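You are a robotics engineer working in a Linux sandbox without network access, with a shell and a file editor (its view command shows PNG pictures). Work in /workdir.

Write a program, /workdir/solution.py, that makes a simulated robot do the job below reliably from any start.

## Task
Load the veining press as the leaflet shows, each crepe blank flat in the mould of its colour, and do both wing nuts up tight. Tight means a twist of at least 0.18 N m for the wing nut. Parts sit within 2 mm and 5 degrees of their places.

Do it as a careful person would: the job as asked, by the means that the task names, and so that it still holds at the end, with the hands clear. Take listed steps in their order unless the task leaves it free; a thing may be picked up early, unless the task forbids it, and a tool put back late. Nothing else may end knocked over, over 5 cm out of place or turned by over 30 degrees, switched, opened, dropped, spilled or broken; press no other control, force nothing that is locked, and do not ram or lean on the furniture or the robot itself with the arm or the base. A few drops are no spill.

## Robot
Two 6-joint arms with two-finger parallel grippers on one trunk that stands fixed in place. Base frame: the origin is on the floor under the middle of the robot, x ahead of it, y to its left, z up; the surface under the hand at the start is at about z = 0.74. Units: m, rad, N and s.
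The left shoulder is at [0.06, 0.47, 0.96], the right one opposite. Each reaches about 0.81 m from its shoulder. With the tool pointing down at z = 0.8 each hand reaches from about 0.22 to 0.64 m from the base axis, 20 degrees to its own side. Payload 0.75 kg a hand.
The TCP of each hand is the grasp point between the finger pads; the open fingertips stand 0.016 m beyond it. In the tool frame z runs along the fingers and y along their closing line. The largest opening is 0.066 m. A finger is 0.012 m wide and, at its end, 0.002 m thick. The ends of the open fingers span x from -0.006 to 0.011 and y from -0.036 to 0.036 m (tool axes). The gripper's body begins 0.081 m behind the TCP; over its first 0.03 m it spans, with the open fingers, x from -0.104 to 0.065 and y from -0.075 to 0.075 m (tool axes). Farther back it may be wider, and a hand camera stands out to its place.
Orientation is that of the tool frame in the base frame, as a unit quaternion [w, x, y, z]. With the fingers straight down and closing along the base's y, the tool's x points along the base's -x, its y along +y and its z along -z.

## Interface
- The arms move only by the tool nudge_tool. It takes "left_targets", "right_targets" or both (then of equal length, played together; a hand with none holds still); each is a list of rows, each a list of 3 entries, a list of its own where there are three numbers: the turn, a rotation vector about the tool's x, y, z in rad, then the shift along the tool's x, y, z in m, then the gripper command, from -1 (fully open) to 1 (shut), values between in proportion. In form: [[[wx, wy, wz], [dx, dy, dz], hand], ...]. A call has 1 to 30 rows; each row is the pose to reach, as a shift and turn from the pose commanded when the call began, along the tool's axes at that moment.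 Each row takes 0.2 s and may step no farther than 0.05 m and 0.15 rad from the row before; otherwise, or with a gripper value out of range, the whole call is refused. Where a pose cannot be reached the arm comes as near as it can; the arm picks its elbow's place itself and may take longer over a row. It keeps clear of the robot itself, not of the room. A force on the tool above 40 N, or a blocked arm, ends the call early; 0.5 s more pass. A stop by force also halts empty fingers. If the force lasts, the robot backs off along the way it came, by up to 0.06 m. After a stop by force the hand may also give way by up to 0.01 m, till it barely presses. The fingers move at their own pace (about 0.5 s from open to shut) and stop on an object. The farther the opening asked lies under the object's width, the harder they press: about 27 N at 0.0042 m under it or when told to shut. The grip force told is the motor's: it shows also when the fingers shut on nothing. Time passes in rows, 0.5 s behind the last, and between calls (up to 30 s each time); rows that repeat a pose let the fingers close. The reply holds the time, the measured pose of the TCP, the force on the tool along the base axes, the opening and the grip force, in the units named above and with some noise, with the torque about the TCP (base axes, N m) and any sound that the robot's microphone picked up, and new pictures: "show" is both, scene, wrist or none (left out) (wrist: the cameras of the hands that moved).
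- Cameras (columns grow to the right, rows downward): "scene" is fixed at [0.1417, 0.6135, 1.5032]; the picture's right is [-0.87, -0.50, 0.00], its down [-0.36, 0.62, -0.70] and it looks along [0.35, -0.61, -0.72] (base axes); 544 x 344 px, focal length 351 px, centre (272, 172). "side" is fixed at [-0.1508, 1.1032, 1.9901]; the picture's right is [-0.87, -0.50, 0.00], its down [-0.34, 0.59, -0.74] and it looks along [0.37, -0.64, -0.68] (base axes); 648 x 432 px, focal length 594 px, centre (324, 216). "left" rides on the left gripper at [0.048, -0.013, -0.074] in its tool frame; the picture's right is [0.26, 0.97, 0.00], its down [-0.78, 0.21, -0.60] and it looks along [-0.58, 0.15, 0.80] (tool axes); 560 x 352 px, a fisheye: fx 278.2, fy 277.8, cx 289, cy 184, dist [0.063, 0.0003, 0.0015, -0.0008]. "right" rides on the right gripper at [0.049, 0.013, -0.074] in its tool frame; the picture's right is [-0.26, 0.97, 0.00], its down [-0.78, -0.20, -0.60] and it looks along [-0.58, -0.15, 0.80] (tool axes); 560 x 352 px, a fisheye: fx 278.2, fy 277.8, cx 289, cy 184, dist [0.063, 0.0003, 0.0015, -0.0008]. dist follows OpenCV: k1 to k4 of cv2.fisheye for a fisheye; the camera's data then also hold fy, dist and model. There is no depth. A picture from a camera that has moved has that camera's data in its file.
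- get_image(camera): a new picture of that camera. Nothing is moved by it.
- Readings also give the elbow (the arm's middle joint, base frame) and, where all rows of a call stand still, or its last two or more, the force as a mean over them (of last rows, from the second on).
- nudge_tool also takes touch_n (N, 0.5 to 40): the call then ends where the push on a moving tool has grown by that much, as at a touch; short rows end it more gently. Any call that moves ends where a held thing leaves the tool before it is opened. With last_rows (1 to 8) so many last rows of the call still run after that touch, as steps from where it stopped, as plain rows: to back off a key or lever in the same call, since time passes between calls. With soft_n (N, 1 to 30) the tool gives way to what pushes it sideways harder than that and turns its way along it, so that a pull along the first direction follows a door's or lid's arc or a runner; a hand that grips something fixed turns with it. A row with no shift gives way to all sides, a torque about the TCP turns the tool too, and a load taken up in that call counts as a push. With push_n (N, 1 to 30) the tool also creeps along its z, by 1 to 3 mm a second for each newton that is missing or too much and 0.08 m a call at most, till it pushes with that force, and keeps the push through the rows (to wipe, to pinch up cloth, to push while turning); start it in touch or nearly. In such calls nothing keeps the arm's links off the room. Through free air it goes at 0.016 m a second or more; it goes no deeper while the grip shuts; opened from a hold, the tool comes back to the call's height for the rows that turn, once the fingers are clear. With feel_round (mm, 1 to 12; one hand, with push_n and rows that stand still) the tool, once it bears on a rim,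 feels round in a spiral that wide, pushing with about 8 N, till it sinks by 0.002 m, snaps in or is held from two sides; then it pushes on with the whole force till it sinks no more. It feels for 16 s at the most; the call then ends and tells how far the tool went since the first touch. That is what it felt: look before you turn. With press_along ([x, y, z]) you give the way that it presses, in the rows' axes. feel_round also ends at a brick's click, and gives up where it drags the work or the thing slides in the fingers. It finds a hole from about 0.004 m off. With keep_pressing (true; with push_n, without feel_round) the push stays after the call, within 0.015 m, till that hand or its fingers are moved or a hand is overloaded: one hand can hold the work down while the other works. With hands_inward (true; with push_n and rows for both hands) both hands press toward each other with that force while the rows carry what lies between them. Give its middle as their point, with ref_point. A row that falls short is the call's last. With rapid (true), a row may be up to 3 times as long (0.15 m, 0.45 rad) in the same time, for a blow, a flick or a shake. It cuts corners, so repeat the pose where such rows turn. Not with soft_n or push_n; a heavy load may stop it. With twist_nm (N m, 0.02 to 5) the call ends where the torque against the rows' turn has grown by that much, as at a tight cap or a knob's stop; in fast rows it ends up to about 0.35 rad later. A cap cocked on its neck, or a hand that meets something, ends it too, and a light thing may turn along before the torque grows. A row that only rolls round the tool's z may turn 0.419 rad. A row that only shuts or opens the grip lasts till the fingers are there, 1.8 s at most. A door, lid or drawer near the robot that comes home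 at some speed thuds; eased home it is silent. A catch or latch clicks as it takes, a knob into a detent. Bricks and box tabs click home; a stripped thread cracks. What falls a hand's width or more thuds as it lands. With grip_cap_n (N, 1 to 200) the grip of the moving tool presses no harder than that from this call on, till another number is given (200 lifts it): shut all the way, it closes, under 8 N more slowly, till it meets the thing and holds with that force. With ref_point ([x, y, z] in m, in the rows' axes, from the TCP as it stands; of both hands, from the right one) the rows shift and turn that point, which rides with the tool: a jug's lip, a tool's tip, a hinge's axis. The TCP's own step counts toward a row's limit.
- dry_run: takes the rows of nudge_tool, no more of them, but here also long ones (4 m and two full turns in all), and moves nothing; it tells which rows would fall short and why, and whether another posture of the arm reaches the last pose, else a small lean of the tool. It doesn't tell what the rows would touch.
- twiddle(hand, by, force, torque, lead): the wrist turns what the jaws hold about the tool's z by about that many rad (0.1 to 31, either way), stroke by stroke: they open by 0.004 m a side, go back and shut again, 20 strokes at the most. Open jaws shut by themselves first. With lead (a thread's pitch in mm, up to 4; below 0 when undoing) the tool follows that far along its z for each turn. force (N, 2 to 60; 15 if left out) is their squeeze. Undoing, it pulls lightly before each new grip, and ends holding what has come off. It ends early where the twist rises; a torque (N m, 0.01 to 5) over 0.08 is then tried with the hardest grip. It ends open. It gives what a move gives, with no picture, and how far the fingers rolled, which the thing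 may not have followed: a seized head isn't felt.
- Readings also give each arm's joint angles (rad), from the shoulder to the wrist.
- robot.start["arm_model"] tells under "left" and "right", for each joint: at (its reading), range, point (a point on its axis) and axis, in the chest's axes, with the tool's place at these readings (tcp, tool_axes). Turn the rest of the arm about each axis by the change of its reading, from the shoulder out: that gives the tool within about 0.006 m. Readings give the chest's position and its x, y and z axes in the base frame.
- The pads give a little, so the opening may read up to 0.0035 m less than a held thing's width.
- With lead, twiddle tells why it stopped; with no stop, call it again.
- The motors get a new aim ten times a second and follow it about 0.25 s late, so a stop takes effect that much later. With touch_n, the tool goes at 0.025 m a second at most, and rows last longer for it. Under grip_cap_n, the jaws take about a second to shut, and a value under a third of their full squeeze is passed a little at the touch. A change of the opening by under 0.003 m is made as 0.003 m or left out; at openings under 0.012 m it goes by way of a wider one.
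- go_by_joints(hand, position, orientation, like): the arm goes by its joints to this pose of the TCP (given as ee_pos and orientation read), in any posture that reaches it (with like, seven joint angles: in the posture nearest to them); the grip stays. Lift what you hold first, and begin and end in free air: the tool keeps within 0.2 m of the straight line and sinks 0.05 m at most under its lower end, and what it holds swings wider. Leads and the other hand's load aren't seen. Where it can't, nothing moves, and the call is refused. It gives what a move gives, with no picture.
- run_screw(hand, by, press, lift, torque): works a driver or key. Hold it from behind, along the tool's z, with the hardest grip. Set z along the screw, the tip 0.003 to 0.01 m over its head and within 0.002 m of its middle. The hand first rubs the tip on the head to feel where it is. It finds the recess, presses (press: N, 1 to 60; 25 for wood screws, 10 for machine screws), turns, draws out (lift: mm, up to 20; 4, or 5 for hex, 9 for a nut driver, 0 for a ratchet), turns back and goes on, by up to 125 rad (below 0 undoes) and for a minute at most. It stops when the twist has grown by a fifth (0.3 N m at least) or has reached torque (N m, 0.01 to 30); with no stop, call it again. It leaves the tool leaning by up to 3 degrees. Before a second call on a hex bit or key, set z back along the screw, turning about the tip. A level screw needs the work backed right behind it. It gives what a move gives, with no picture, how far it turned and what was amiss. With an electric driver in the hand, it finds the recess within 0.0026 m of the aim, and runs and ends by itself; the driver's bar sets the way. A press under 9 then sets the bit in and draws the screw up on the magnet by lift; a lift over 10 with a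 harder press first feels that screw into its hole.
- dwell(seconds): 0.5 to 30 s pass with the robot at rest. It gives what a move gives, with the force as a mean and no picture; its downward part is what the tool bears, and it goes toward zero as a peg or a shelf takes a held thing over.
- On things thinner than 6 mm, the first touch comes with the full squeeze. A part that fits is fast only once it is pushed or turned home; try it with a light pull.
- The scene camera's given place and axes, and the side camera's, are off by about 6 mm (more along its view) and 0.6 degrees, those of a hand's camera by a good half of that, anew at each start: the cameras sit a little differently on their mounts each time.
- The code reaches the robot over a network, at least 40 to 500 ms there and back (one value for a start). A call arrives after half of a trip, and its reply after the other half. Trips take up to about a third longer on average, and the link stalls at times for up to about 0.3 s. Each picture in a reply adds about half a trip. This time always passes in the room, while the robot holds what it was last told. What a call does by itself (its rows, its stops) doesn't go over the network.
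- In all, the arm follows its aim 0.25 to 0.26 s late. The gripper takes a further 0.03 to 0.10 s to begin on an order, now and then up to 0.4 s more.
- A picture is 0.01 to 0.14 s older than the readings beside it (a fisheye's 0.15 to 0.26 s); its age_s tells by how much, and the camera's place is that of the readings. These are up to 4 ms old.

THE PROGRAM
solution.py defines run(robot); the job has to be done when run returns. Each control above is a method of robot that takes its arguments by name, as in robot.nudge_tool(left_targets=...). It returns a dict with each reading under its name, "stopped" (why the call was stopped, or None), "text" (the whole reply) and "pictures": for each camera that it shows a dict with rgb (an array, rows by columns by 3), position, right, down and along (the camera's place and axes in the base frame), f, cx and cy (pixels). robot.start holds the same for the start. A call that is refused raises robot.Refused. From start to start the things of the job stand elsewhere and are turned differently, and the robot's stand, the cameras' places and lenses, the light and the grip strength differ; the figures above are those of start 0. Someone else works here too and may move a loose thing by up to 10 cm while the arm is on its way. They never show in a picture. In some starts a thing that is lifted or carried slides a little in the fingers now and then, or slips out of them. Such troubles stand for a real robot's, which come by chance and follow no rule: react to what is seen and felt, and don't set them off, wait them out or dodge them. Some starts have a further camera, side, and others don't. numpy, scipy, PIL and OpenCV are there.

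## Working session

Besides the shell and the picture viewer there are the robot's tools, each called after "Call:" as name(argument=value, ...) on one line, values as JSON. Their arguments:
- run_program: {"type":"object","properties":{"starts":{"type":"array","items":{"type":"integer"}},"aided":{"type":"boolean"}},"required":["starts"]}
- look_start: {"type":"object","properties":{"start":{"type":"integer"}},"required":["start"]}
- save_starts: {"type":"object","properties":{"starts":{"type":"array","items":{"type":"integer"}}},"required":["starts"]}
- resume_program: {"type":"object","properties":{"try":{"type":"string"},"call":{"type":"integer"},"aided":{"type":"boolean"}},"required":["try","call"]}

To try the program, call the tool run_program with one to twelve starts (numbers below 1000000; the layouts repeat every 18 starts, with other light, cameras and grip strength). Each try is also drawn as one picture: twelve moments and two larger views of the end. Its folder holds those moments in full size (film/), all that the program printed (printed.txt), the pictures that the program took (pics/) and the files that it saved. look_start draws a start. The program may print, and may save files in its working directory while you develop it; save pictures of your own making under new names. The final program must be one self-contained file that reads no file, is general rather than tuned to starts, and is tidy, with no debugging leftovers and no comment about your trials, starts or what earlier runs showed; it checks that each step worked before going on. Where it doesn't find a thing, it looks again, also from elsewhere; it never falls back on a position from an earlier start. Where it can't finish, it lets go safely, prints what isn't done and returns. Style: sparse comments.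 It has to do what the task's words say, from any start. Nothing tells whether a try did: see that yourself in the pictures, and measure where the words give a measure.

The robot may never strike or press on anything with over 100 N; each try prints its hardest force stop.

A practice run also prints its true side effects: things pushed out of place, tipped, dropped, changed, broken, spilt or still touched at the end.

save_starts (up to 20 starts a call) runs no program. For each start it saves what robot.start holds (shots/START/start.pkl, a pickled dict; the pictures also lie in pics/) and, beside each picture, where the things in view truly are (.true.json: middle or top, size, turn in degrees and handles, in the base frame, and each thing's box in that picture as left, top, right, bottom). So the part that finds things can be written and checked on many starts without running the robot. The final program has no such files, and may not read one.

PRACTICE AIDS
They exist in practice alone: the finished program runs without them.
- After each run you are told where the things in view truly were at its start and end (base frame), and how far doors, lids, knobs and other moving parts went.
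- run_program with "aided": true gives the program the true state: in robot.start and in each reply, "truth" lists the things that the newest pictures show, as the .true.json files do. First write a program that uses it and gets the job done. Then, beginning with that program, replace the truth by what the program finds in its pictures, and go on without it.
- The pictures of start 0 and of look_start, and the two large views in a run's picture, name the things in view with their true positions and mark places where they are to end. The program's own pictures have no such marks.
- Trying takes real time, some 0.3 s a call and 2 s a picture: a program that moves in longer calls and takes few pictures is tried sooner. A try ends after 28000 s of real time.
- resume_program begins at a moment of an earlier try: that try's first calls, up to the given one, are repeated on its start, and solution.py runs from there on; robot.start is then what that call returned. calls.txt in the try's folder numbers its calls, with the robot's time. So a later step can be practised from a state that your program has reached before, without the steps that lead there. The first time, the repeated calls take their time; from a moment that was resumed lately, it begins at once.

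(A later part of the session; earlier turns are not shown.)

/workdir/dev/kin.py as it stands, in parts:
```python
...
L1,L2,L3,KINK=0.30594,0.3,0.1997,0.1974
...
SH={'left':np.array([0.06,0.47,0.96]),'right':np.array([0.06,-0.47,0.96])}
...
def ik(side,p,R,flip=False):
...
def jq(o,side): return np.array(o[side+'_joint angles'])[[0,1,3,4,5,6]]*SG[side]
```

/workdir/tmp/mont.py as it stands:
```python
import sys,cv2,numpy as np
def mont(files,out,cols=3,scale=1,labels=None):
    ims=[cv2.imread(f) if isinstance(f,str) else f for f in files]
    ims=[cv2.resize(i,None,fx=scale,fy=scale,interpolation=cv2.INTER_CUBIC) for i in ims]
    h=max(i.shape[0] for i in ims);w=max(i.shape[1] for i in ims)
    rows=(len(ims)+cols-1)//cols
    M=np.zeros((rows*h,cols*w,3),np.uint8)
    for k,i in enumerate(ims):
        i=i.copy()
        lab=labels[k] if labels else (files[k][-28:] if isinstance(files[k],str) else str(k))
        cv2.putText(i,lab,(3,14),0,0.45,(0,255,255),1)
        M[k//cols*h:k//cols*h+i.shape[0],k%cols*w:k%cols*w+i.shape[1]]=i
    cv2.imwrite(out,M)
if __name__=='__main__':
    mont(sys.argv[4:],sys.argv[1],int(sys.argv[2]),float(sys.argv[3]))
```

View /workdir/tmp/m1.png

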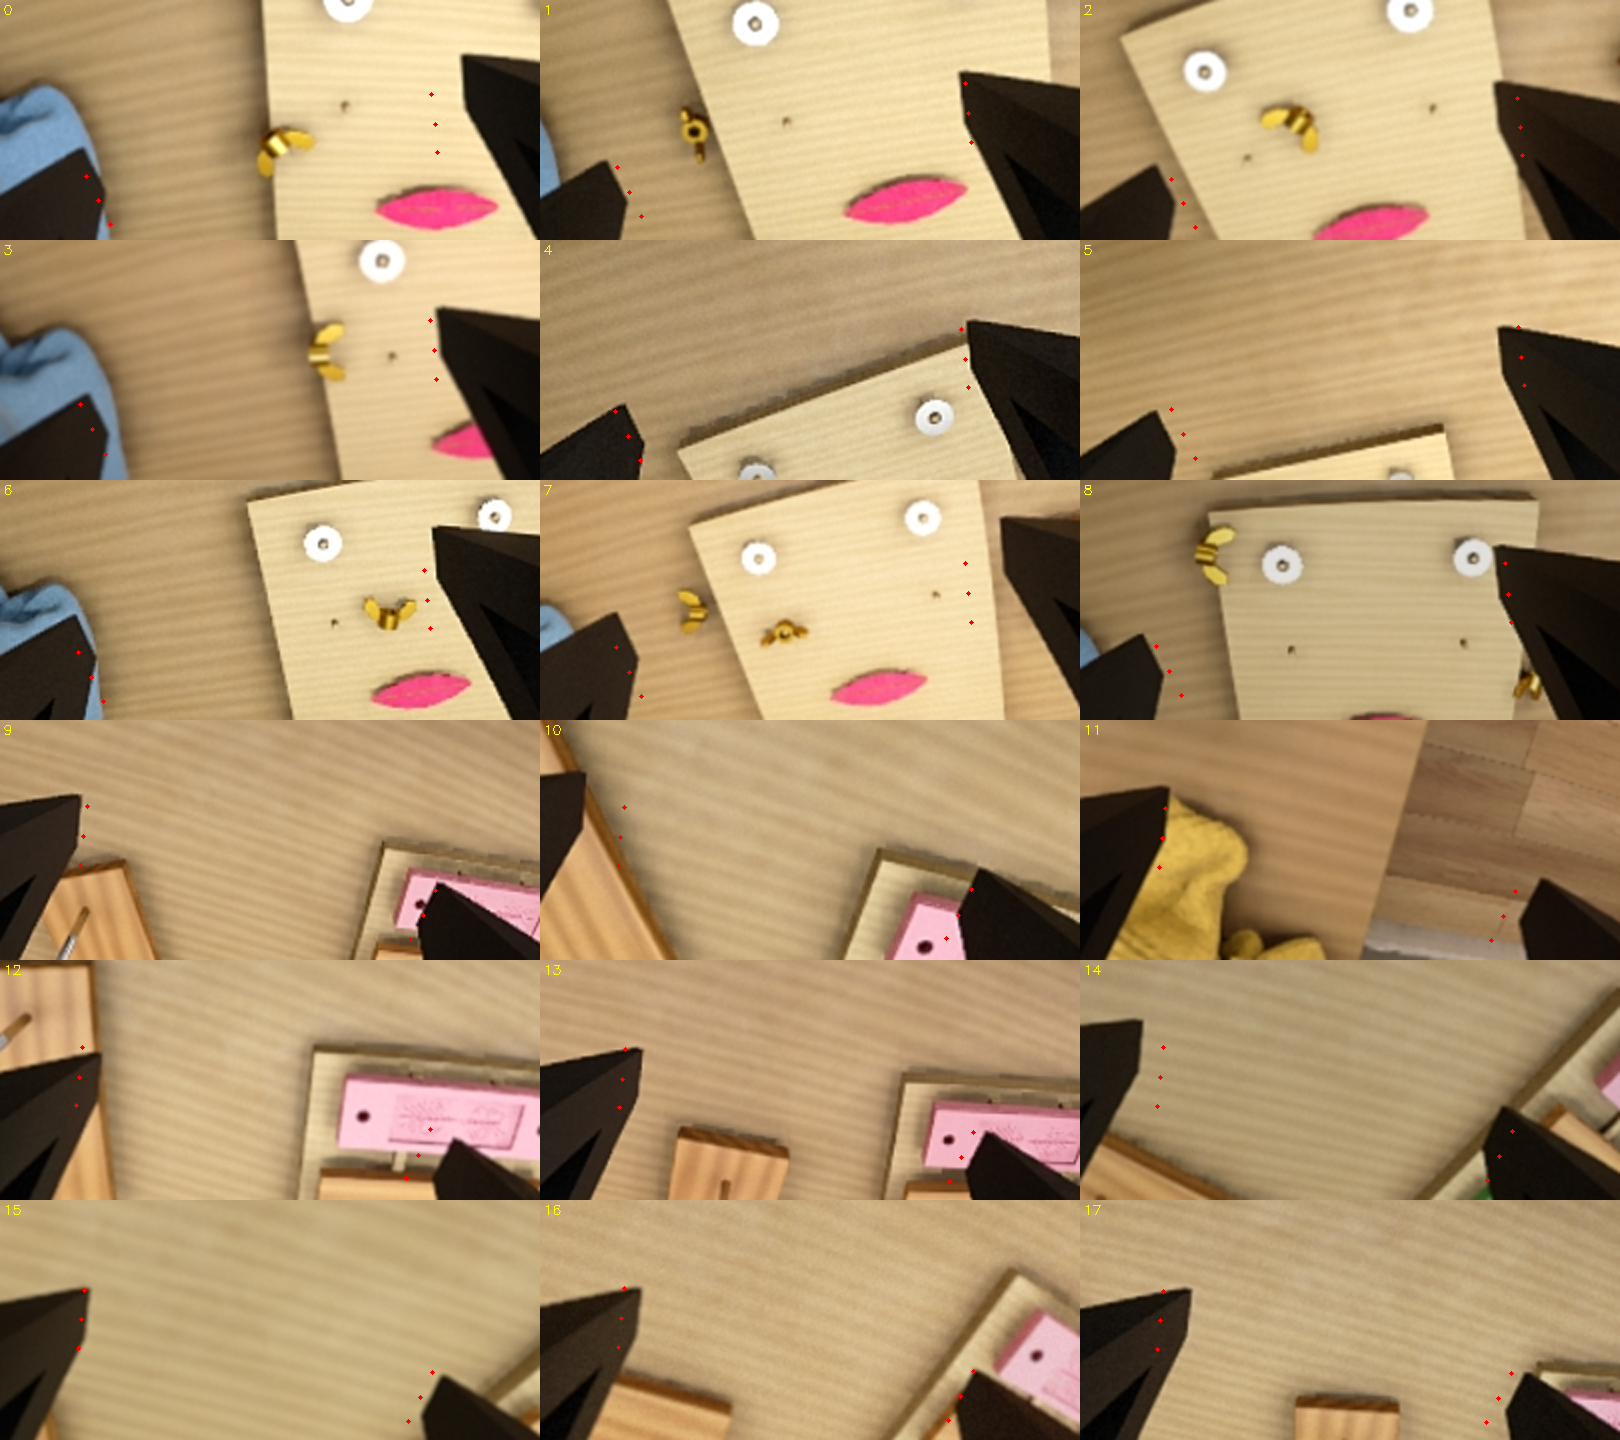

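```bash
cd /workdir; cat dev/kin.py > dev/lib0.py; cat >> dev/lib0.py <<'E'
import cv2, pickle, time, os
np.set_printoptions(precision=4,suppress=True,linewidth=160)
def quat2R(q): return Rot.from_quat([q[1],q[2],q[3],q[0]]).as_matrix()
def rv(v): return Rot.from_rotvec(v).as_matrix()
def log(R): return Rot.from_matrix(R).as_rotvec()
DOWN=np.diag([-1.,1,-1])
def down(yaw=0,pitch=0): return rv([0,0,yaw])@rv([0,-pitch,0])@DOWN
def lean(side,p,yaw,reach=0.585,least=0):
    d=np.array(p)-SH[side];az=np.arctan2(d[1],d[0])
    for t in np.arange(least,1.5,0.01):
        R=rv(t*np.array([np.sin(az),-np.cos(az),0]))@down(yaw)
        if np.linalg.norm(d-R[:,2]*L3)<reach: return R
LOG=[]
class Arm:
    def __init__(s,robot,side):
        s.r=robot;s.side=side;s.last=robot.start;s.read(robot.start);s.pc=s.p.copy();s.Rc=s.R.copy();s.g=-1.
    def read(s,o):
        s.last=o;s.p=np.array(o[s.side+'_ee_pos']);s.R=quat2R(o[s.side+'_orientation']);s.q=jq(o,s.side)
    def rows(s,p,R,g,v=0.04,w=0.12,hold=0):
        d=s.Rc.T@(p-s.pc);a=log(s.Rc.T@R)
        n=int(max(1,np.ceil(np.linalg.norm(d)/v),np.ceil(np.linalg.norm(a)/w)))
        return [[list(a*min(1,k/n)),list(d*min(1,k/n)),g] for k in range(1,n+1+hold)]
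    def go(s,p=None,R=None,g=None,v=0.04,w=0.12,hold=0,**kw):
        p=s.pc if p is None else np.array(p,float);R=s.Rc if R is None else R;g=s.g if g is None else g
        while True:
            rows=s.rows(p,R,g,v,w,hold);part=rows[:30]
            for r in part:
                if ik(s.side,s.pc+s.Rc@np.array(r[1]),s.Rc@rv(r[0])) is None: print('UNREACH')
            o=s.r.nudge_tool(**{s.side+'_targets':part},**kw)
            s.pc=s.pc+s.Rc@np.array(part[-1][1]);s.Rc=s.Rc@rv(part[-1][0]);s.g=g
            s.read(o)
            if o['stopped'] or len(rows)<=30: break
        qc=ik(s.side,s.pc,s.Rc)
        print(s.side,'t',o['time'],'cmd',s.pc,'err',(s.p-s.pc)*1e3,'dq',None if qc is None else np.round((s.q-qc)*1e3),'F',o[s.side+'_contact_force'],'open',o[s.side+'_opening'],o[s.side+'_gripper_force'],o['stopped'])
        extra=[l for l in o['text'].split('\n') if not l.startswith(('left_','right_','time','chest','left joints','right joints'))]
        if extra: print('   ',extra)
        if o['stopped']: s.pc=s.p.copy();s.Rc=s.R.copy()
        return o
    def pic(s,tag='',cam=None):
        o=s.r.get_image(camera=cam or s.side);LOG.append((tag,cam or s.side,dict(o),dict(s.last),s.pc.copy(),s.Rc.copy()));return o
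def dump(): pickle.dump(LOG,open('log.pkl','wb'))
def G(w): return float(np.clip(1-2*w/0.066,-1,1))
E
cat > dev/e2.py <<'E'
def run(robot):
    L=Arm(robot,'left');R=Arm(robot,'right')
    L.go([0.35,0.40,1.0],down())
    R.go([0.45,-0.2,1.0],down(0.6,0.6))
    for p,pitch,yaw in [([0.66,-0.06,0.97],0.9,0.3),([0.67,0.02,0.97],1.1,0.5),([0.67,-0.06,0.90],1.0,0.3)]:
        R.go(p,down(yaw,pitch),hold=2);o=R.pic('leaflet')
    R.go([0.45,-0.2,0.95],down(0.6,0.0))
    for p in [(0.56,-0.26,0.83),(0.545,-0.324,0.80),(0.487,-0.152,0.80),(0.609,-0.234,0.80)]:
        R.go(p,lean('right',p,0),hold=2);R.pic()
    R.go([0.45,-0.25,0.9],down(0.6,0.0))
    R.go([0.47,-0.26,0.83],down(0.1,0.9),hold=2);R.pic()
    R.go([0.52,-0.25,0.80],down(0.1,0.9),hold=2);R.pic()
    R.go([0.45,-0.25,0.95],down(0.6,0.0))
    L.go([0.5,0.25,1.0],down(-0.5,0.7))
    for p,pitch,yaw in [([0.68,0.18,0.98],0.9,-0.3),([0.68,0.08,0.98],1.1,-0.4),([0.67,0.08,0.91],1.1,-0.4),([0.67,0.18,0.90],1.0,-0.3)]:
        L.go(p,down(yaw,pitch),hold=2);o=L.pic('leaflet')
    L.go([0.5,0.2,0.95],down(-0.9,0.6))
    L.go([0.53,0.09,0.84],down(-1.1,0.8),hold=2);L.pic()
    L.go([0.55,0.05,0.86],down(-1.0,0.55),hold=2);L.pic()
    L.go([0.45,0.25,0.95],down(-0.5,0.2))
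    # grip the near stud and drag
    s=np.array([0.572-0.062*np.cos(0.47),0.012-0.062*np.sin(0.47),0.80]);Rr=lean('right',s,0.8)
    R.go(s+[-0.03,-0.03,0.09],Rr);R.go(s,Rr,hold=2);R.pic()
    R.go(g=1,hold=3);R.pic()
    R.go(s+[-0.12,-0.03,0],v=0.01,hold=2);R.pic();R.pic(cam='scene')
    R.go(g=-1,hold=3);R.go(R.pc+[0,0,0.1])
    dump()
E
cat dev/lib0.py dev/e2.py > solution.py
```

```text
(no output)
```

Call:
run_program(starts=[0])

```text
start 0: the program ran to its end; ended at 69 s after 48 calls; force stops 0; side effects: none; picture: runs/004_start0/film.png
truly, at the start (base frame, m): veining press base middle [0.572, 0.012, 0.788], turned 27.0 degrees; leaf mould middle [0.555, 0.334, 0.773], turned -81.0 degrees; wired leaf blank middle [0.673, -0.246, 0.767], turned -100.0 degrees; petal mould middle [0.405, 0.311, 0.773], turned -81.0 degrees; wired petal blank middle [0.609, -0.234, 0.767], turned -100.0 degrees; cover mould middle [0.63, 0.346, 0.773], turned -81.0 degrees; pressure plate middle [0.48, 0.322, 0.773], turned -81.0 degrees; thick washer middle [0.487, -0.152, 0.767], turned -100.0 degrees; thick washer middle [0.466, -0.27, 0.767], turned -100.0 degrees; wing nut middle [0.637, -0.146, 0.766], turned -91.0 degrees; wing nut middle [0.545, -0.324, 0.766], turned 115.0 degrees; blank board middle [0.575, -0.228, 0.755], turned -100.0 degrees; blue linen napkin middle [0.527, -0.51, 0.76], its own corners [[0.514, -0.512, 0.741], [0.455, -0.566, 0.741], [0.544, -0.542, 0.787], [0.643, -0.487, 0.741]], 16% lying open
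truly, at the end (base frame, m): veining press base middle [0.572, 0.012, 0.788], turned 27.0 degrees; leaf mould middle [0.555, 0.334, 0.773], turned -81.0 degrees; wired leaf blank middle [0.673, -0.246, 0.767], turned -100.0 degrees; petal mould middle [0.405, 0.311, 0.773], turned -81.0 degrees; wired petal blank middle [0.609, -0.234, 0.767], turned -100.0 degrees; cover mould middle [0.63, 0.346, 0.773], turned -81.0 degrees; pressure plate middle [0.48, 0.322, 0.773], turned -81.0 degrees; thick washer middle [0.487, -0.152, 0.767], turned -100.0 degrees; thick washer middle [0.466, -0.27, 0.767], turned -100.0 degrees; wing nut middle [0.637, -0.146, 0.766], turned -91.0 degrees; wing nut middle [0.545, -0.324, 0.766], turned 115.0 degrees; mould board middle [0.517, 0.328, 0.753], turned -81.0 degrees; blank board middle [0.575, -0.228, 0.755], turned -100.0 degrees; veining press leaflet middle [0.847, 0.075, 0.873], turned -92.0 degrees
6 0.0 None
right t 29.2 cmd [ 0.47 -0.26  0.83] err [-35.3 -21.8  32.9] dq [  40. -185.   80.  459.  -17. -386.] F [-0.2, -0.1, 1.1] open 0.066 0.0 None
right t 31.2 cmd [ 0.52 -0.25  0.8 ] err [-43.  -26.8  26.1] dq [  30. -173.  137.  364.  -14. -294.] F [-2.0, -0.3, 0.8] open 0.066 0.1 None
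right t 34.2 cmd [ 0.45 -0.25  0.95] err [-31.4 -15.6  29.1] dq [ -3. -81.  25.  12. 139.  79.] F [-2.4, -1.5, -0.2] open 0.066 0.1 None
left t 36.6 cmd [0.5  0.25 1.  ] err [-4.2  3.2 -4.1] dq [  6.  -4.  12. -14.   9.   2.] F [-2.5, 0.5, -0.7] open 0.066 0.1 None
left t 38.8 cmd [0.68 0.18 0.98] err [-1.3  2.8 -5. ] dq [  7.   1.   7. -26.   6.  12.] F [-3.8, 3.1, -0.7] open 0.066 0.0 None
left t 41.0 cmd [0.68 0.08 0.98] err [-2.5 -1.  -5.3] dq [ -1.   2.   6. -34.   5.  24.] F [-3.2, 3.6, 0.3] open 0.066 0.0 None
left t 43.0 cmd [0.67 0.08 0.91] err [ 1.5 -1.2  3.9] dq [  2.   3. -19. -58.   4.  49.] F [0.7, 0.0, 1.2] open 0.066 0.1 None
left t 45.3 cmd [0.67 0.18 0.9 ] err [ -2.4  -2.3 -16.5] dq [ -5.  28.  -3.  -2.   0. -17.] F [3.1, -2.4, -2.1] open 0.066 0.1 None
left t 47.8 cmd [0.5  0.2  0.95] err [ 0.5 -3.2 -7.5] dq [ -0.  22.  -6. -18.  -3.   5.] F [2.6, -1.8, 0.1] open 0.066 0.1 None
left t 49.8 cmd [0.53 0.09 0.84] err [-3.1  1.2 -0.8] dq [  0.  -4.  13. -14.   3.   4.] F [-2.7, 0.8, 1.3] open 0.066 0.1 None
left t 52.0 cmd [0.55 0.05 0.86] err [-1.5  1.2 -3.3] dq [  3.   2.   5. -11.   3.   9.] F [-3.2, 2.7, 0.8] open 0.066 0.0 None
left t 54.6 cmd [0.45 0.25 0.95] err [ 1.9 -4.6 -5. ] dq [ -0.  20. -11. -19.  -6.  14.] F [1.9, -0.6, 0.6] open 0.066 0.1 None
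right t 56.6 cmd [ 0.4867 -0.0461  0.89  ] err [-17.6228 -27.2211  16.8   ] dq [-16. -74.  61.  10. 107.  67.] F [-3.0, -2.2, 0.0] open 0.066 0.1 None
right t 58.4 cmd [ 0.5167 -0.0161  0.8   ] err [-20.4228 -31.4211  13.9   ] dq [ -16. -123.  180.   10.   36.   70.] F [-3.3, -2.6, 0.0] open 0.066 0.0 None
right t 60.8 cmd [ 0.5167 -0.0161  0.8   ] err [-19.1228 -29.9211  14.2   ] dq [ -12. -123.  180.    2.   26.   76.] F [0.5, 0.6, 0.1] open 0.0 21.5 None
right t 65.0 cmd [ 0.3967 -0.0461  0.8   ] err [-21.9228 -21.3211  15.9   ] dq [  4. -68.  48.  25. 121.  66.] F [3.4, 3.5, -0.4] open 0.0 21.0 None
right t 67.7 cmd [ 0.3967 -0.0461  0.8   ] err [-22.2228 -21.2211  16.2   ] dq [  4. -70.  48.  27. 121.  66.] F [1.6, 1.7, -2.1] open 0.066 0.0 None
right t 69.1 cmd [ 0.3967 -0.0461  0.9   ] err [-17.9228 -17.7211   8.1   ] dq [  2. -28.  -0.  20. 136.  72.] F [0.1, 0.6, -1.5] open 0.066 0.1 None
```

```bash
cd /workdir; cut -c1-300 runs/004_start0/printed.txt | head -16; P=runs/004_start0/pics; F=($(ls $P/*.png | grep -v 000_)); echo ${F[@]##*/}; python3 - ${F[@]} <<'E'
import sys;sys.path.insert(0,'tmp')
from mont import *
F=sys.argv[1:]
mont([cv2.imread(F[i])[::-1,::-1] for i in(1,2,9,10,11,12)],'tmp/m1.png',2,1.6)
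mont([F[i] for i in(3,4,5,6,13,14)],'tmp/m2.png',2,1.6)
E
```

```text
left t 2.5 cmd [0.35 0.4  1.  ] err [-2.6 -1.5 -3.5] dq [  1.   3.   9. -12.  -4.  -0.] F [2.4, 0.4, 0.4] open 0.066 0.0 None
right t 5.0 cmd [ 0.45 -0.2   1.  ] err [ 2.1 -2.6 -4.4] dq [-5. 13. -4. -7.  6.  8.] F [2.4, 2.0, 0.7] open 0.066 0.1 None
right t 7.6 cmd [ 0.66 -0.06  0.97] err [ 2.9 -3.  -3.9] dq [ -5.  18. -24.   8.  16. -11.] F [-4.8, -4.6, -1.1] open 0.066 0.0 None
UNREACH
UNREACH
UNREACH
UNREACH
right t 9.2 cmd [0.67 0.02 0.97] err [ -5.4 -35.2  -8.1] dq None F [-0.4, -0.5, 0.3] open 0.066 0.1 None
    ['right hand out of reach, approached as far as the arm can: row 2 (row 2: the arm is stretched; short by 0.01 m and 0.035 rad)']
right t 11.6 cmd [ 0.67 -0.06  0.9 ] err [-19.4 -36.3 -14.8] dq [-13. -97. 182.  -8.  62.  51.] F [4.9, 3.4, -1.5] open 0.066 0.1 None
right t 14.5 cmd [ 0.45 -0.2   0.95] err [-21.3 -13.   18.1] dq [ -4. -35.  -1.  14. 126.  80.] F [2.6, 2.0, -0.3] open 0.066 0.0 None
right t 16.7 cmd [ 0.56 -0.26  0.83] err [-39.8 -28.4  21.1] dq [ -23. -137.  182.    3.   42.   49.] F [-3.2, -0.6, 0.4] open 0.066 0.0 None
right t 18.8 cmd [ 0.545 -0.324  0.8  ] err [-47.6 -26.1  17. ] dq [ -23. -125.  175.   -5.   51.   62.] F [2.6, 1.3, -1.3] open 0.066 0.1 None
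right t 21.4 cmd [ 0.487 -0.152  0.8  ] err [-33.8 -24.8  22.9] dq [  -8. -117.  143.   23.   61.   60.] F [-2.9, -2.0, 0.9] open 0.066 0.1 None
right t 23.8 cmd [ 0.609 -0.234  0.8  ] err [-41.  -34.7  17. ] dq [ -29. -186.  307.   -0.  -29.   58.] F [-3.3, -1.5, 0.3] open 0.066 0.1 None
right t 26.2 cmd [ 0.45 -0.25  0.9 ] err [-29.6 -18.7  21.6] dq [-10. -75.  46.  12. 120.  83.] F [3.1, 1.3, 0.2] open 0.066 0.0 None
005_right.png 007_right.png 009_right.png 013_right.png 015_right.png 018_right.png 020_right.png 024_right.png 026_right.png 031_left.png 034_left.png 036_left.png 038_left.png 042_left.png 044_left.png 049_right.png 052_right.png 054_right.png 055_scene.png
```

View /workdir/tmp/m1.png

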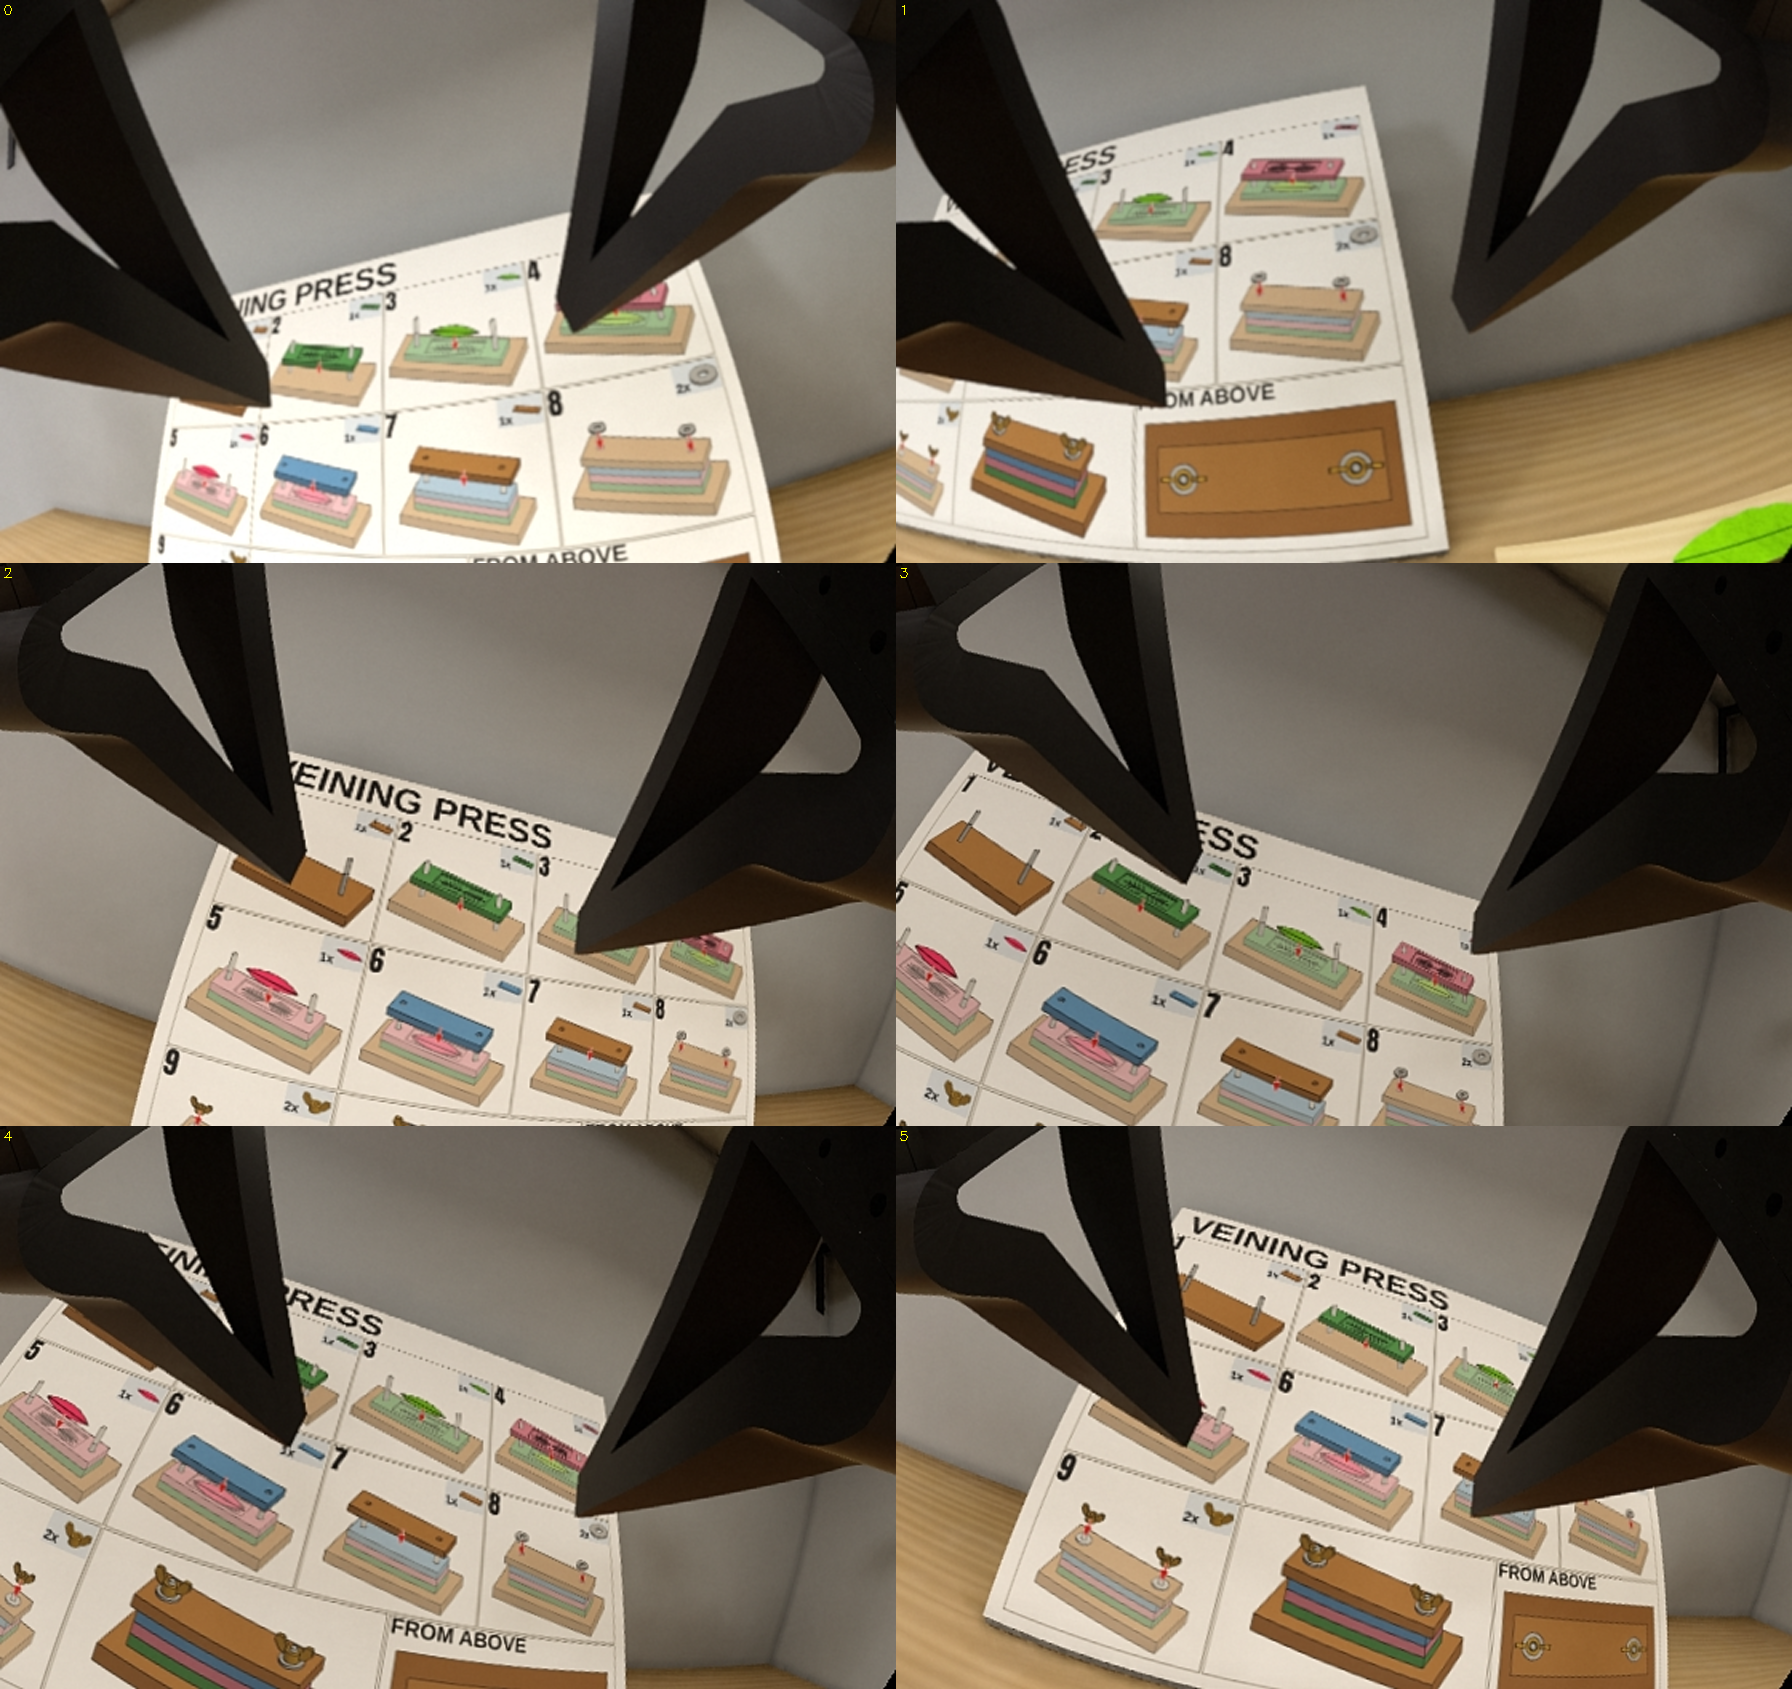

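View /workdir/tmp/m2.png

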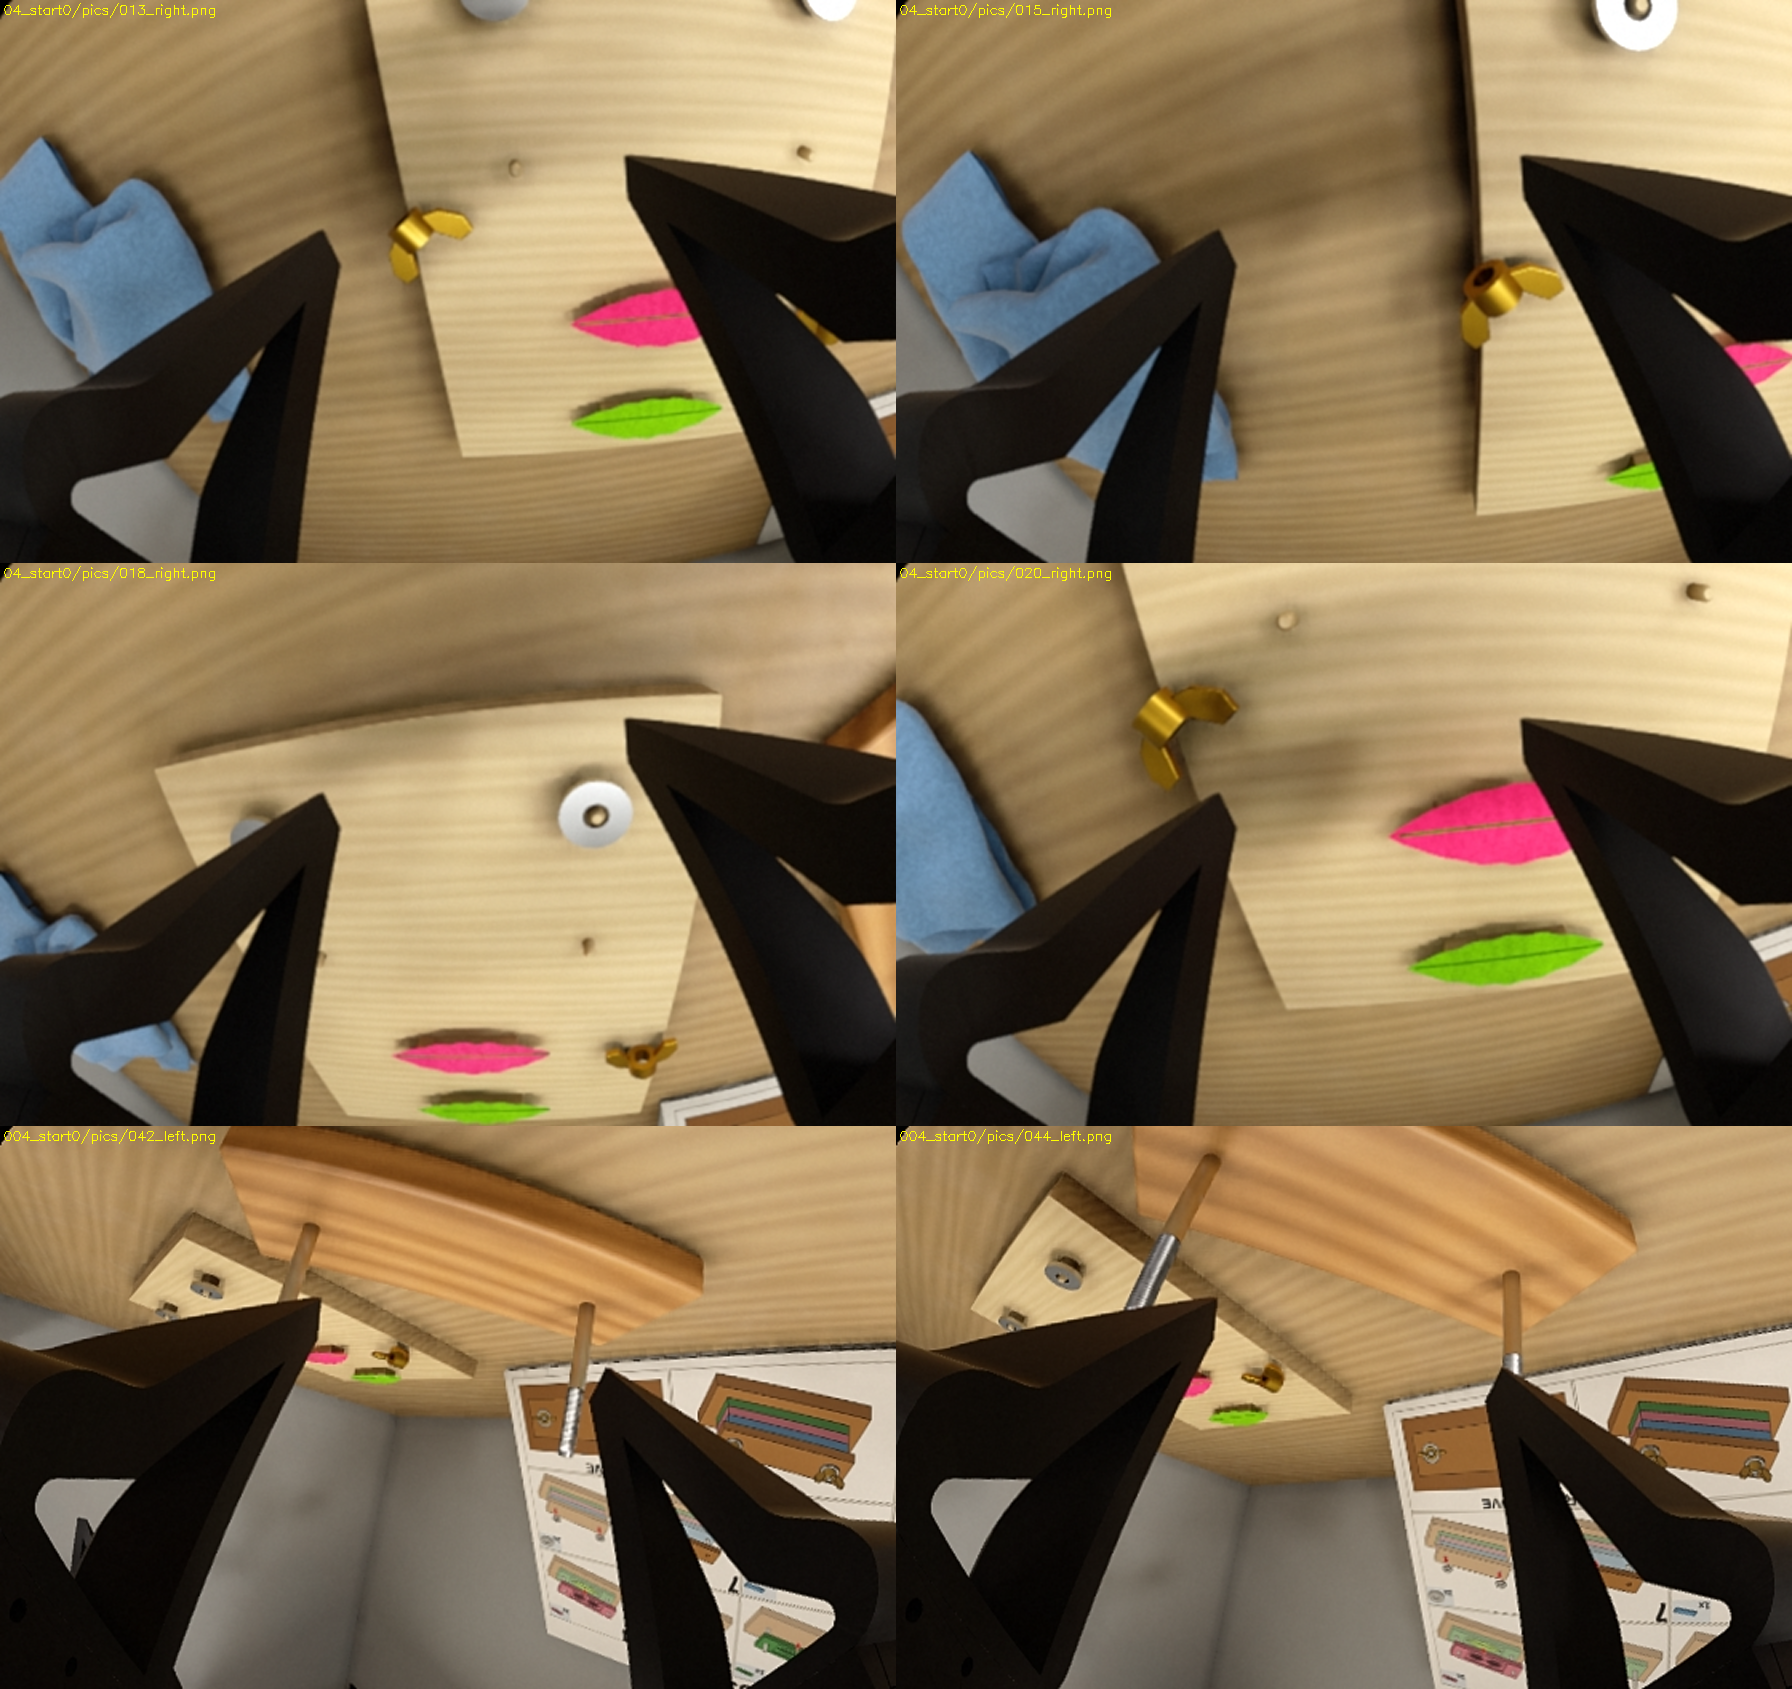

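```bash
cd /workdir; cat >> dev/lib0.py <<'E'
def R2quat(R): q=Rot.from_matrix(R).as_quat();return [float(q[3]),float(q[0]),float(q[1]),float(q[2])]
def gbj(s,p,R):
    q=ik(s.side,np.array(p),R)*SG[s.side]
    o=s.r.go_by_joints(hand=s.side,position=[float(x) for x in p],orientation=R2quat(R),like=[float(x) for x in np.insert(q,2,0)])
    s.read(o);s.pc=np.array(p,float);s.Rc=R
    print('gbj t',o['time'],'err',(s.p-s.pc)*1e3,'dq',np.round((s.q-ik(s.side,s.pc,s.Rc))*1e3),[l for l in o['text'].split('\n') if not l.startswith(('left_','right_','time','chest','left joints','right joints'))])
E
cat > dev/e3.py <<'E'
def run(robot):
    L=Arm(robot,'left');R=Arm(robot,'right')
    L.go([0.35,0.40,1.0],down())
    gbj(R,[0.45,-0.2,0.9],down(0.6))
    q0=ik('right',R.pc,R.Rc)
    for a in [0.04,-0.04,0.0,0.01,0.02,0.03,0.035,0.04,0.045,0.04,0.03,0.02,0.01,0,-0.005,-0.01]:
        p,Rr=fk('right',q0+a);R.go(p,Rr,hold=1);print('     ',a,np.round((R.q-q0)*1e3))
    s=np.array([0.572-0.062*np.cos(0.47),0.012-0.062*np.sin(0.47),0.795]);Rr=lean('right',s,0.8)
    gbj(R,s+[-0.03,-0.03,0.09],Rr);R.go(s,Rr,hold=2);R.pic()
    R.go(g=1,hold=3);R.pic()
    R.go(s+[-0.12,-0.03,0],v=0.01,hold=2);R.pic();R.pic(cam='scene')
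    R.go(g=-1,hold=3);R.go(R.pc+[0,0,0.1])
    dump()
E
cat dev/lib0.py dev/e3.py > solution.py
```

```text
(no output)
```

Call:
run_program(starts=[0])

```text
start 0: the program ran to its end; ended at 38 s after 28 calls; force stops 0; side effects: none; picture: runs/005_start0/film.png
truly, at the start (base frame, m): veining press base middle [0.572, 0.012, 0.788], turned 27.0 degrees; leaf mould middle [0.555, 0.334, 0.773], turned -81.0 degrees; wired leaf blank middle [0.673, -0.246, 0.767], turned -100.0 degrees; petal mould middle [0.405, 0.311, 0.773], turned -81.0 degrees; wired petal blank middle [0.609, -0.234, 0.767], turned -100.0 degrees; cover mould middle [0.63, 0.346, 0.773], turned -81.0 degrees; pressure plate middle [0.48, 0.322, 0.773], turned -81.0 degrees; thick washer middle [0.487, -0.152, 0.767], turned -100.0 degrees; thick washer middle [0.466, -0.27, 0.767], turned -100.0 degrees; wing nut middle [0.637, -0.146, 0.766], turned -91.0 degrees; wing nut middle [0.545, -0.324, 0.766], turned 115.0 degrees; blank board middle [0.575, -0.228, 0.755], turned -100.0 degrees; blue linen napkin middle [0.527, -0.51, 0.76], its own corners [[0.514, -0.512, 0.741], [0.455, -0.566, 0.741], [0.544, -0.542, 0.787], [0.643, -0.487, 0.741]], 16% lying open
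truly, at the end (base frame, m): veining press base middle [0.466, -0.023, 0.788], turned 26.0 degrees; leaf mould middle [0.555, 0.334, 0.773], turned -81.0 degrees; wired leaf blank middle [0.673, -0.246, 0.767], turned -100.0 degrees; petal mould middle [0.405, 0.311, 0.773], turned -81.0 degrees; wired petal blank middle [0.609, -0.234, 0.767], turned -100.0 degrees; cover mould middle [0.63, 0.346, 0.773], turned -81.0 degrees; pressure plate middle [0.48, 0.322, 0.773], turned -81.0 degrees; thick washer middle [0.487, -0.152, 0.767], turned -100.0 degrees; thick washer middle [0.466, -0.27, 0.767], turned -100.0 degrees; wing nut middle [0.637, -0.146, 0.766], turned -91.0 degrees; wing nut middle [0.545, -0.324, 0.766], turned 115.0 degrees; blank board middle [0.575, -0.228, 0.755], turned -100.0 degrees; mould board middle [0.517, 0.328, 0.753], turned -81.0 degrees; yellow t-shirt middle [0.568, 0.668, 0.775], its own corners (two of the hem, then the upper outer ends) [[0.628, 0.693, 0.741], [0.578, 0.646, 0.741], [0.464, 0.68, 0.742], [0.544, 0.708, 0.741]], the middle of its top edge [0.553, 0.689, 0.817], 17% lying open
, 1.1] open 0.066 0.0 None
      0.035 [31. 44. 36. 37. 35. 27.]
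right t 14.1 cmd [ 0.4157 -0.1925  0.8714] err [-0.2051 -2.577  -5.2285] dq [-4. 13. -2. -5.  4. -8.] F [-0.8, -0.4, 1.7] open 0.066 0.0 None
      0.04 [36. 53. 38. 35. 44. 32.]
right t 15.3 cmd [ 0.4113 -0.1918  0.8681] err [ 0.3823 -3.0874 -4.3031] dq [-7.  9.  2.  0. -1. -7.] F [1.2, -0.2, 0.7] open 0.066 0.1 None
      0.045 [38. 54. 47. 45. 44. 38.]
right t 16.5 cmd [ 0.4157 -0.1925  0.8714] err [-3.5051 -2.477  -8.2285] dq [ 0. 14.  8.  4. -0. -2.] F [0.2, -0.5, 0.0] open 0.066 0.1 None
      0.04 [40. 54. 48. 44. 40. 38.]
right t 17.7 cmd [ 0.4244 -0.1941  0.8782] err [ -7.5204  -2.1075 -14.9446] dq [ 5. 24. 15.  3. -0. -1.] F [-0.1, -0.2, -1.3] open 0.066 0.2 None
      0.03 [35. 54. 45. 33. 30. 29.]
right t 18.9 cmd [ 0.433  -0.1959  0.8853] err [ -8.0479  -2.7388 -18.5797] dq [ 4. 31. 16.  3.  1.  4.] F [0.6, 0.0, -1.3] open 0.066 0.0 None
      0.02 [24. 51. 36. 23. 21. 24.]
right t 20.0 cmd [ 0.4416 -0.1978  0.8925] err [ -7.9777  -2.8698 -19.5321] dq [ 4. 36. 12.  2.  6.  8.] F [1.0, 0.5, -2.2] open 0.066 0.0 None
      0.01 [14. 46. 22. 12. 16. 18.]
right t 21.2 cmd [ 0.45 -0.2   0.9 ] err [ -7.1  -1.7 -19. ] dq [ 3. 35.  8.  3.  7.  3.] F [-0.3, -0.3, -1.1] open 0.066 0.1 None
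      0 [ 3. 35.  8.  3.  7.  3.]
right t 22.4 cmd [ 0.4542 -0.2012  0.9038] err [ -6.9676  -1.0396 -19.4141] dq [ 6. 35. 11.  2.  1.  8.] F [-0.1, 1.2, -1.4] open 0.066 0.1 None
      -0.005 [ 1. 30.  6. -3. -4.  3.]
right t 23.6 cmd [ 0.4583 -0.2024  0.9077] err [ -8.1046  -1.2289 -20.3811] dq [ 6. 33. 16.  1.  1.  9.] F [0.6, 0.9, -1.7] open 0.066 0.1 None
      -0.01 [-4. 23.  6. -9. -9. -1.]
gbj t 25.0 err [ -6.2228  -3.6211 -12.4   ] dq [ 3. 10. 17. -3.  8.  4.] []
right t 26.8 cmd [ 0.5167 -0.0161  0.795 ] err [ -7.5228  -6.0211 -12.8   ] dq [  3.  -2.  46.  -3. -11.   4.] F [-4.1, -3.2, 1.5] open 0.066 0.1 None
right t 29.3 cmd [ 0.5167 -0.0161  0.795 ] err [ -7.5228  -5.8211 -13.    ] dq [ 3. -1. 41. -2. -8.  4.] F [-4.3, -4.4, 0.7] open 0.007 26.8 None
right t 33.5 cmd [ 0.3967 -0.0461  0.795 ] err [  5.5772  -9.1211 -13.3   ] dq [-19.  27.  -3.  -2.  -1.  -3.] F [4.5, 3.0, 0.3] open 0.007 26.6 None
right t 36.7 cmd [ 0.3967 -0.0461  0.795 ] err [  5.7772  -9.5211 -13.3   ] dq [-17.  26.  -1.  -7.  -1.  -3.] F [0.4, -0.1, 0.7] open 0.066 0.0 None
right t 38.1 cmd [ 0.3967 -0.0461  0.895 ] err [ -2.6228  -7.3211 -27.2   ] dq [ -5.  41.  19.   0. -11.   7.] F [1.5, 0.9, -1.2] open 0.066 0.0 None
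```

```bash
cd /workdir; cut -c1-300 runs/005_start0/printed.txt | grep -v '^right t' | head -20; P=runs/005_start0/pics; F=($(ls $P/*.png | grep -v 000_)); python3 tmp/mont.py tmp/m1.png 2 1.2 ${F[@]}
```

```text
left t 2.5 cmd [0.35 0.4  1.  ] err [-2.1 -1.2 -3.7] dq [  3.   4.   9. -12.  -4.   1.] F [2.5, 0.4, 0.4] open 0.066 0.0 None
gbj t 3.8 err [-6.1 -3.2 -7.9] dq [ 1.  7. 17. -2.  3.  8.] []
      0.04 [35. 51. 36. 35. 40. 34.]
      -0.04 [-37.  -5. -27. -37. -37. -34.]
      0.0 [ 1.  9. -1. -3.  3. -4.]
      0.01 [ 8. 18. 10.  5.  9.  6.]
      0.02 [17. 28. 22. 16. 14. 20.]
      0.03 [26. 42. 26. 28. 35. 24.]
      0.035 [31. 44. 36. 37. 35. 27.]
      0.04 [36. 53. 38. 35. 44. 32.]
      0.045 [38. 54. 47. 45. 44. 38.]
      0.04 [40. 54. 48. 44. 40. 38.]
      0.03 [35. 54. 45. 33. 30. 29.]
      0.02 [24. 51. 36. 23. 21. 24.]
      0.01 [14. 46. 22. 12. 16. 18.]
      0 [ 3. 35.  8.  3.  7.  3.]
      -0.005 [ 1. 30.  6. -3. -4.  3.]
      -0.01 [-4. 23.  6. -9. -9. -1.]
gbj t 25.0 err [ -6.2228  -3.6211 -12.4   ] dq [ 3. 10. 17. -3.  8.  4.] []
```

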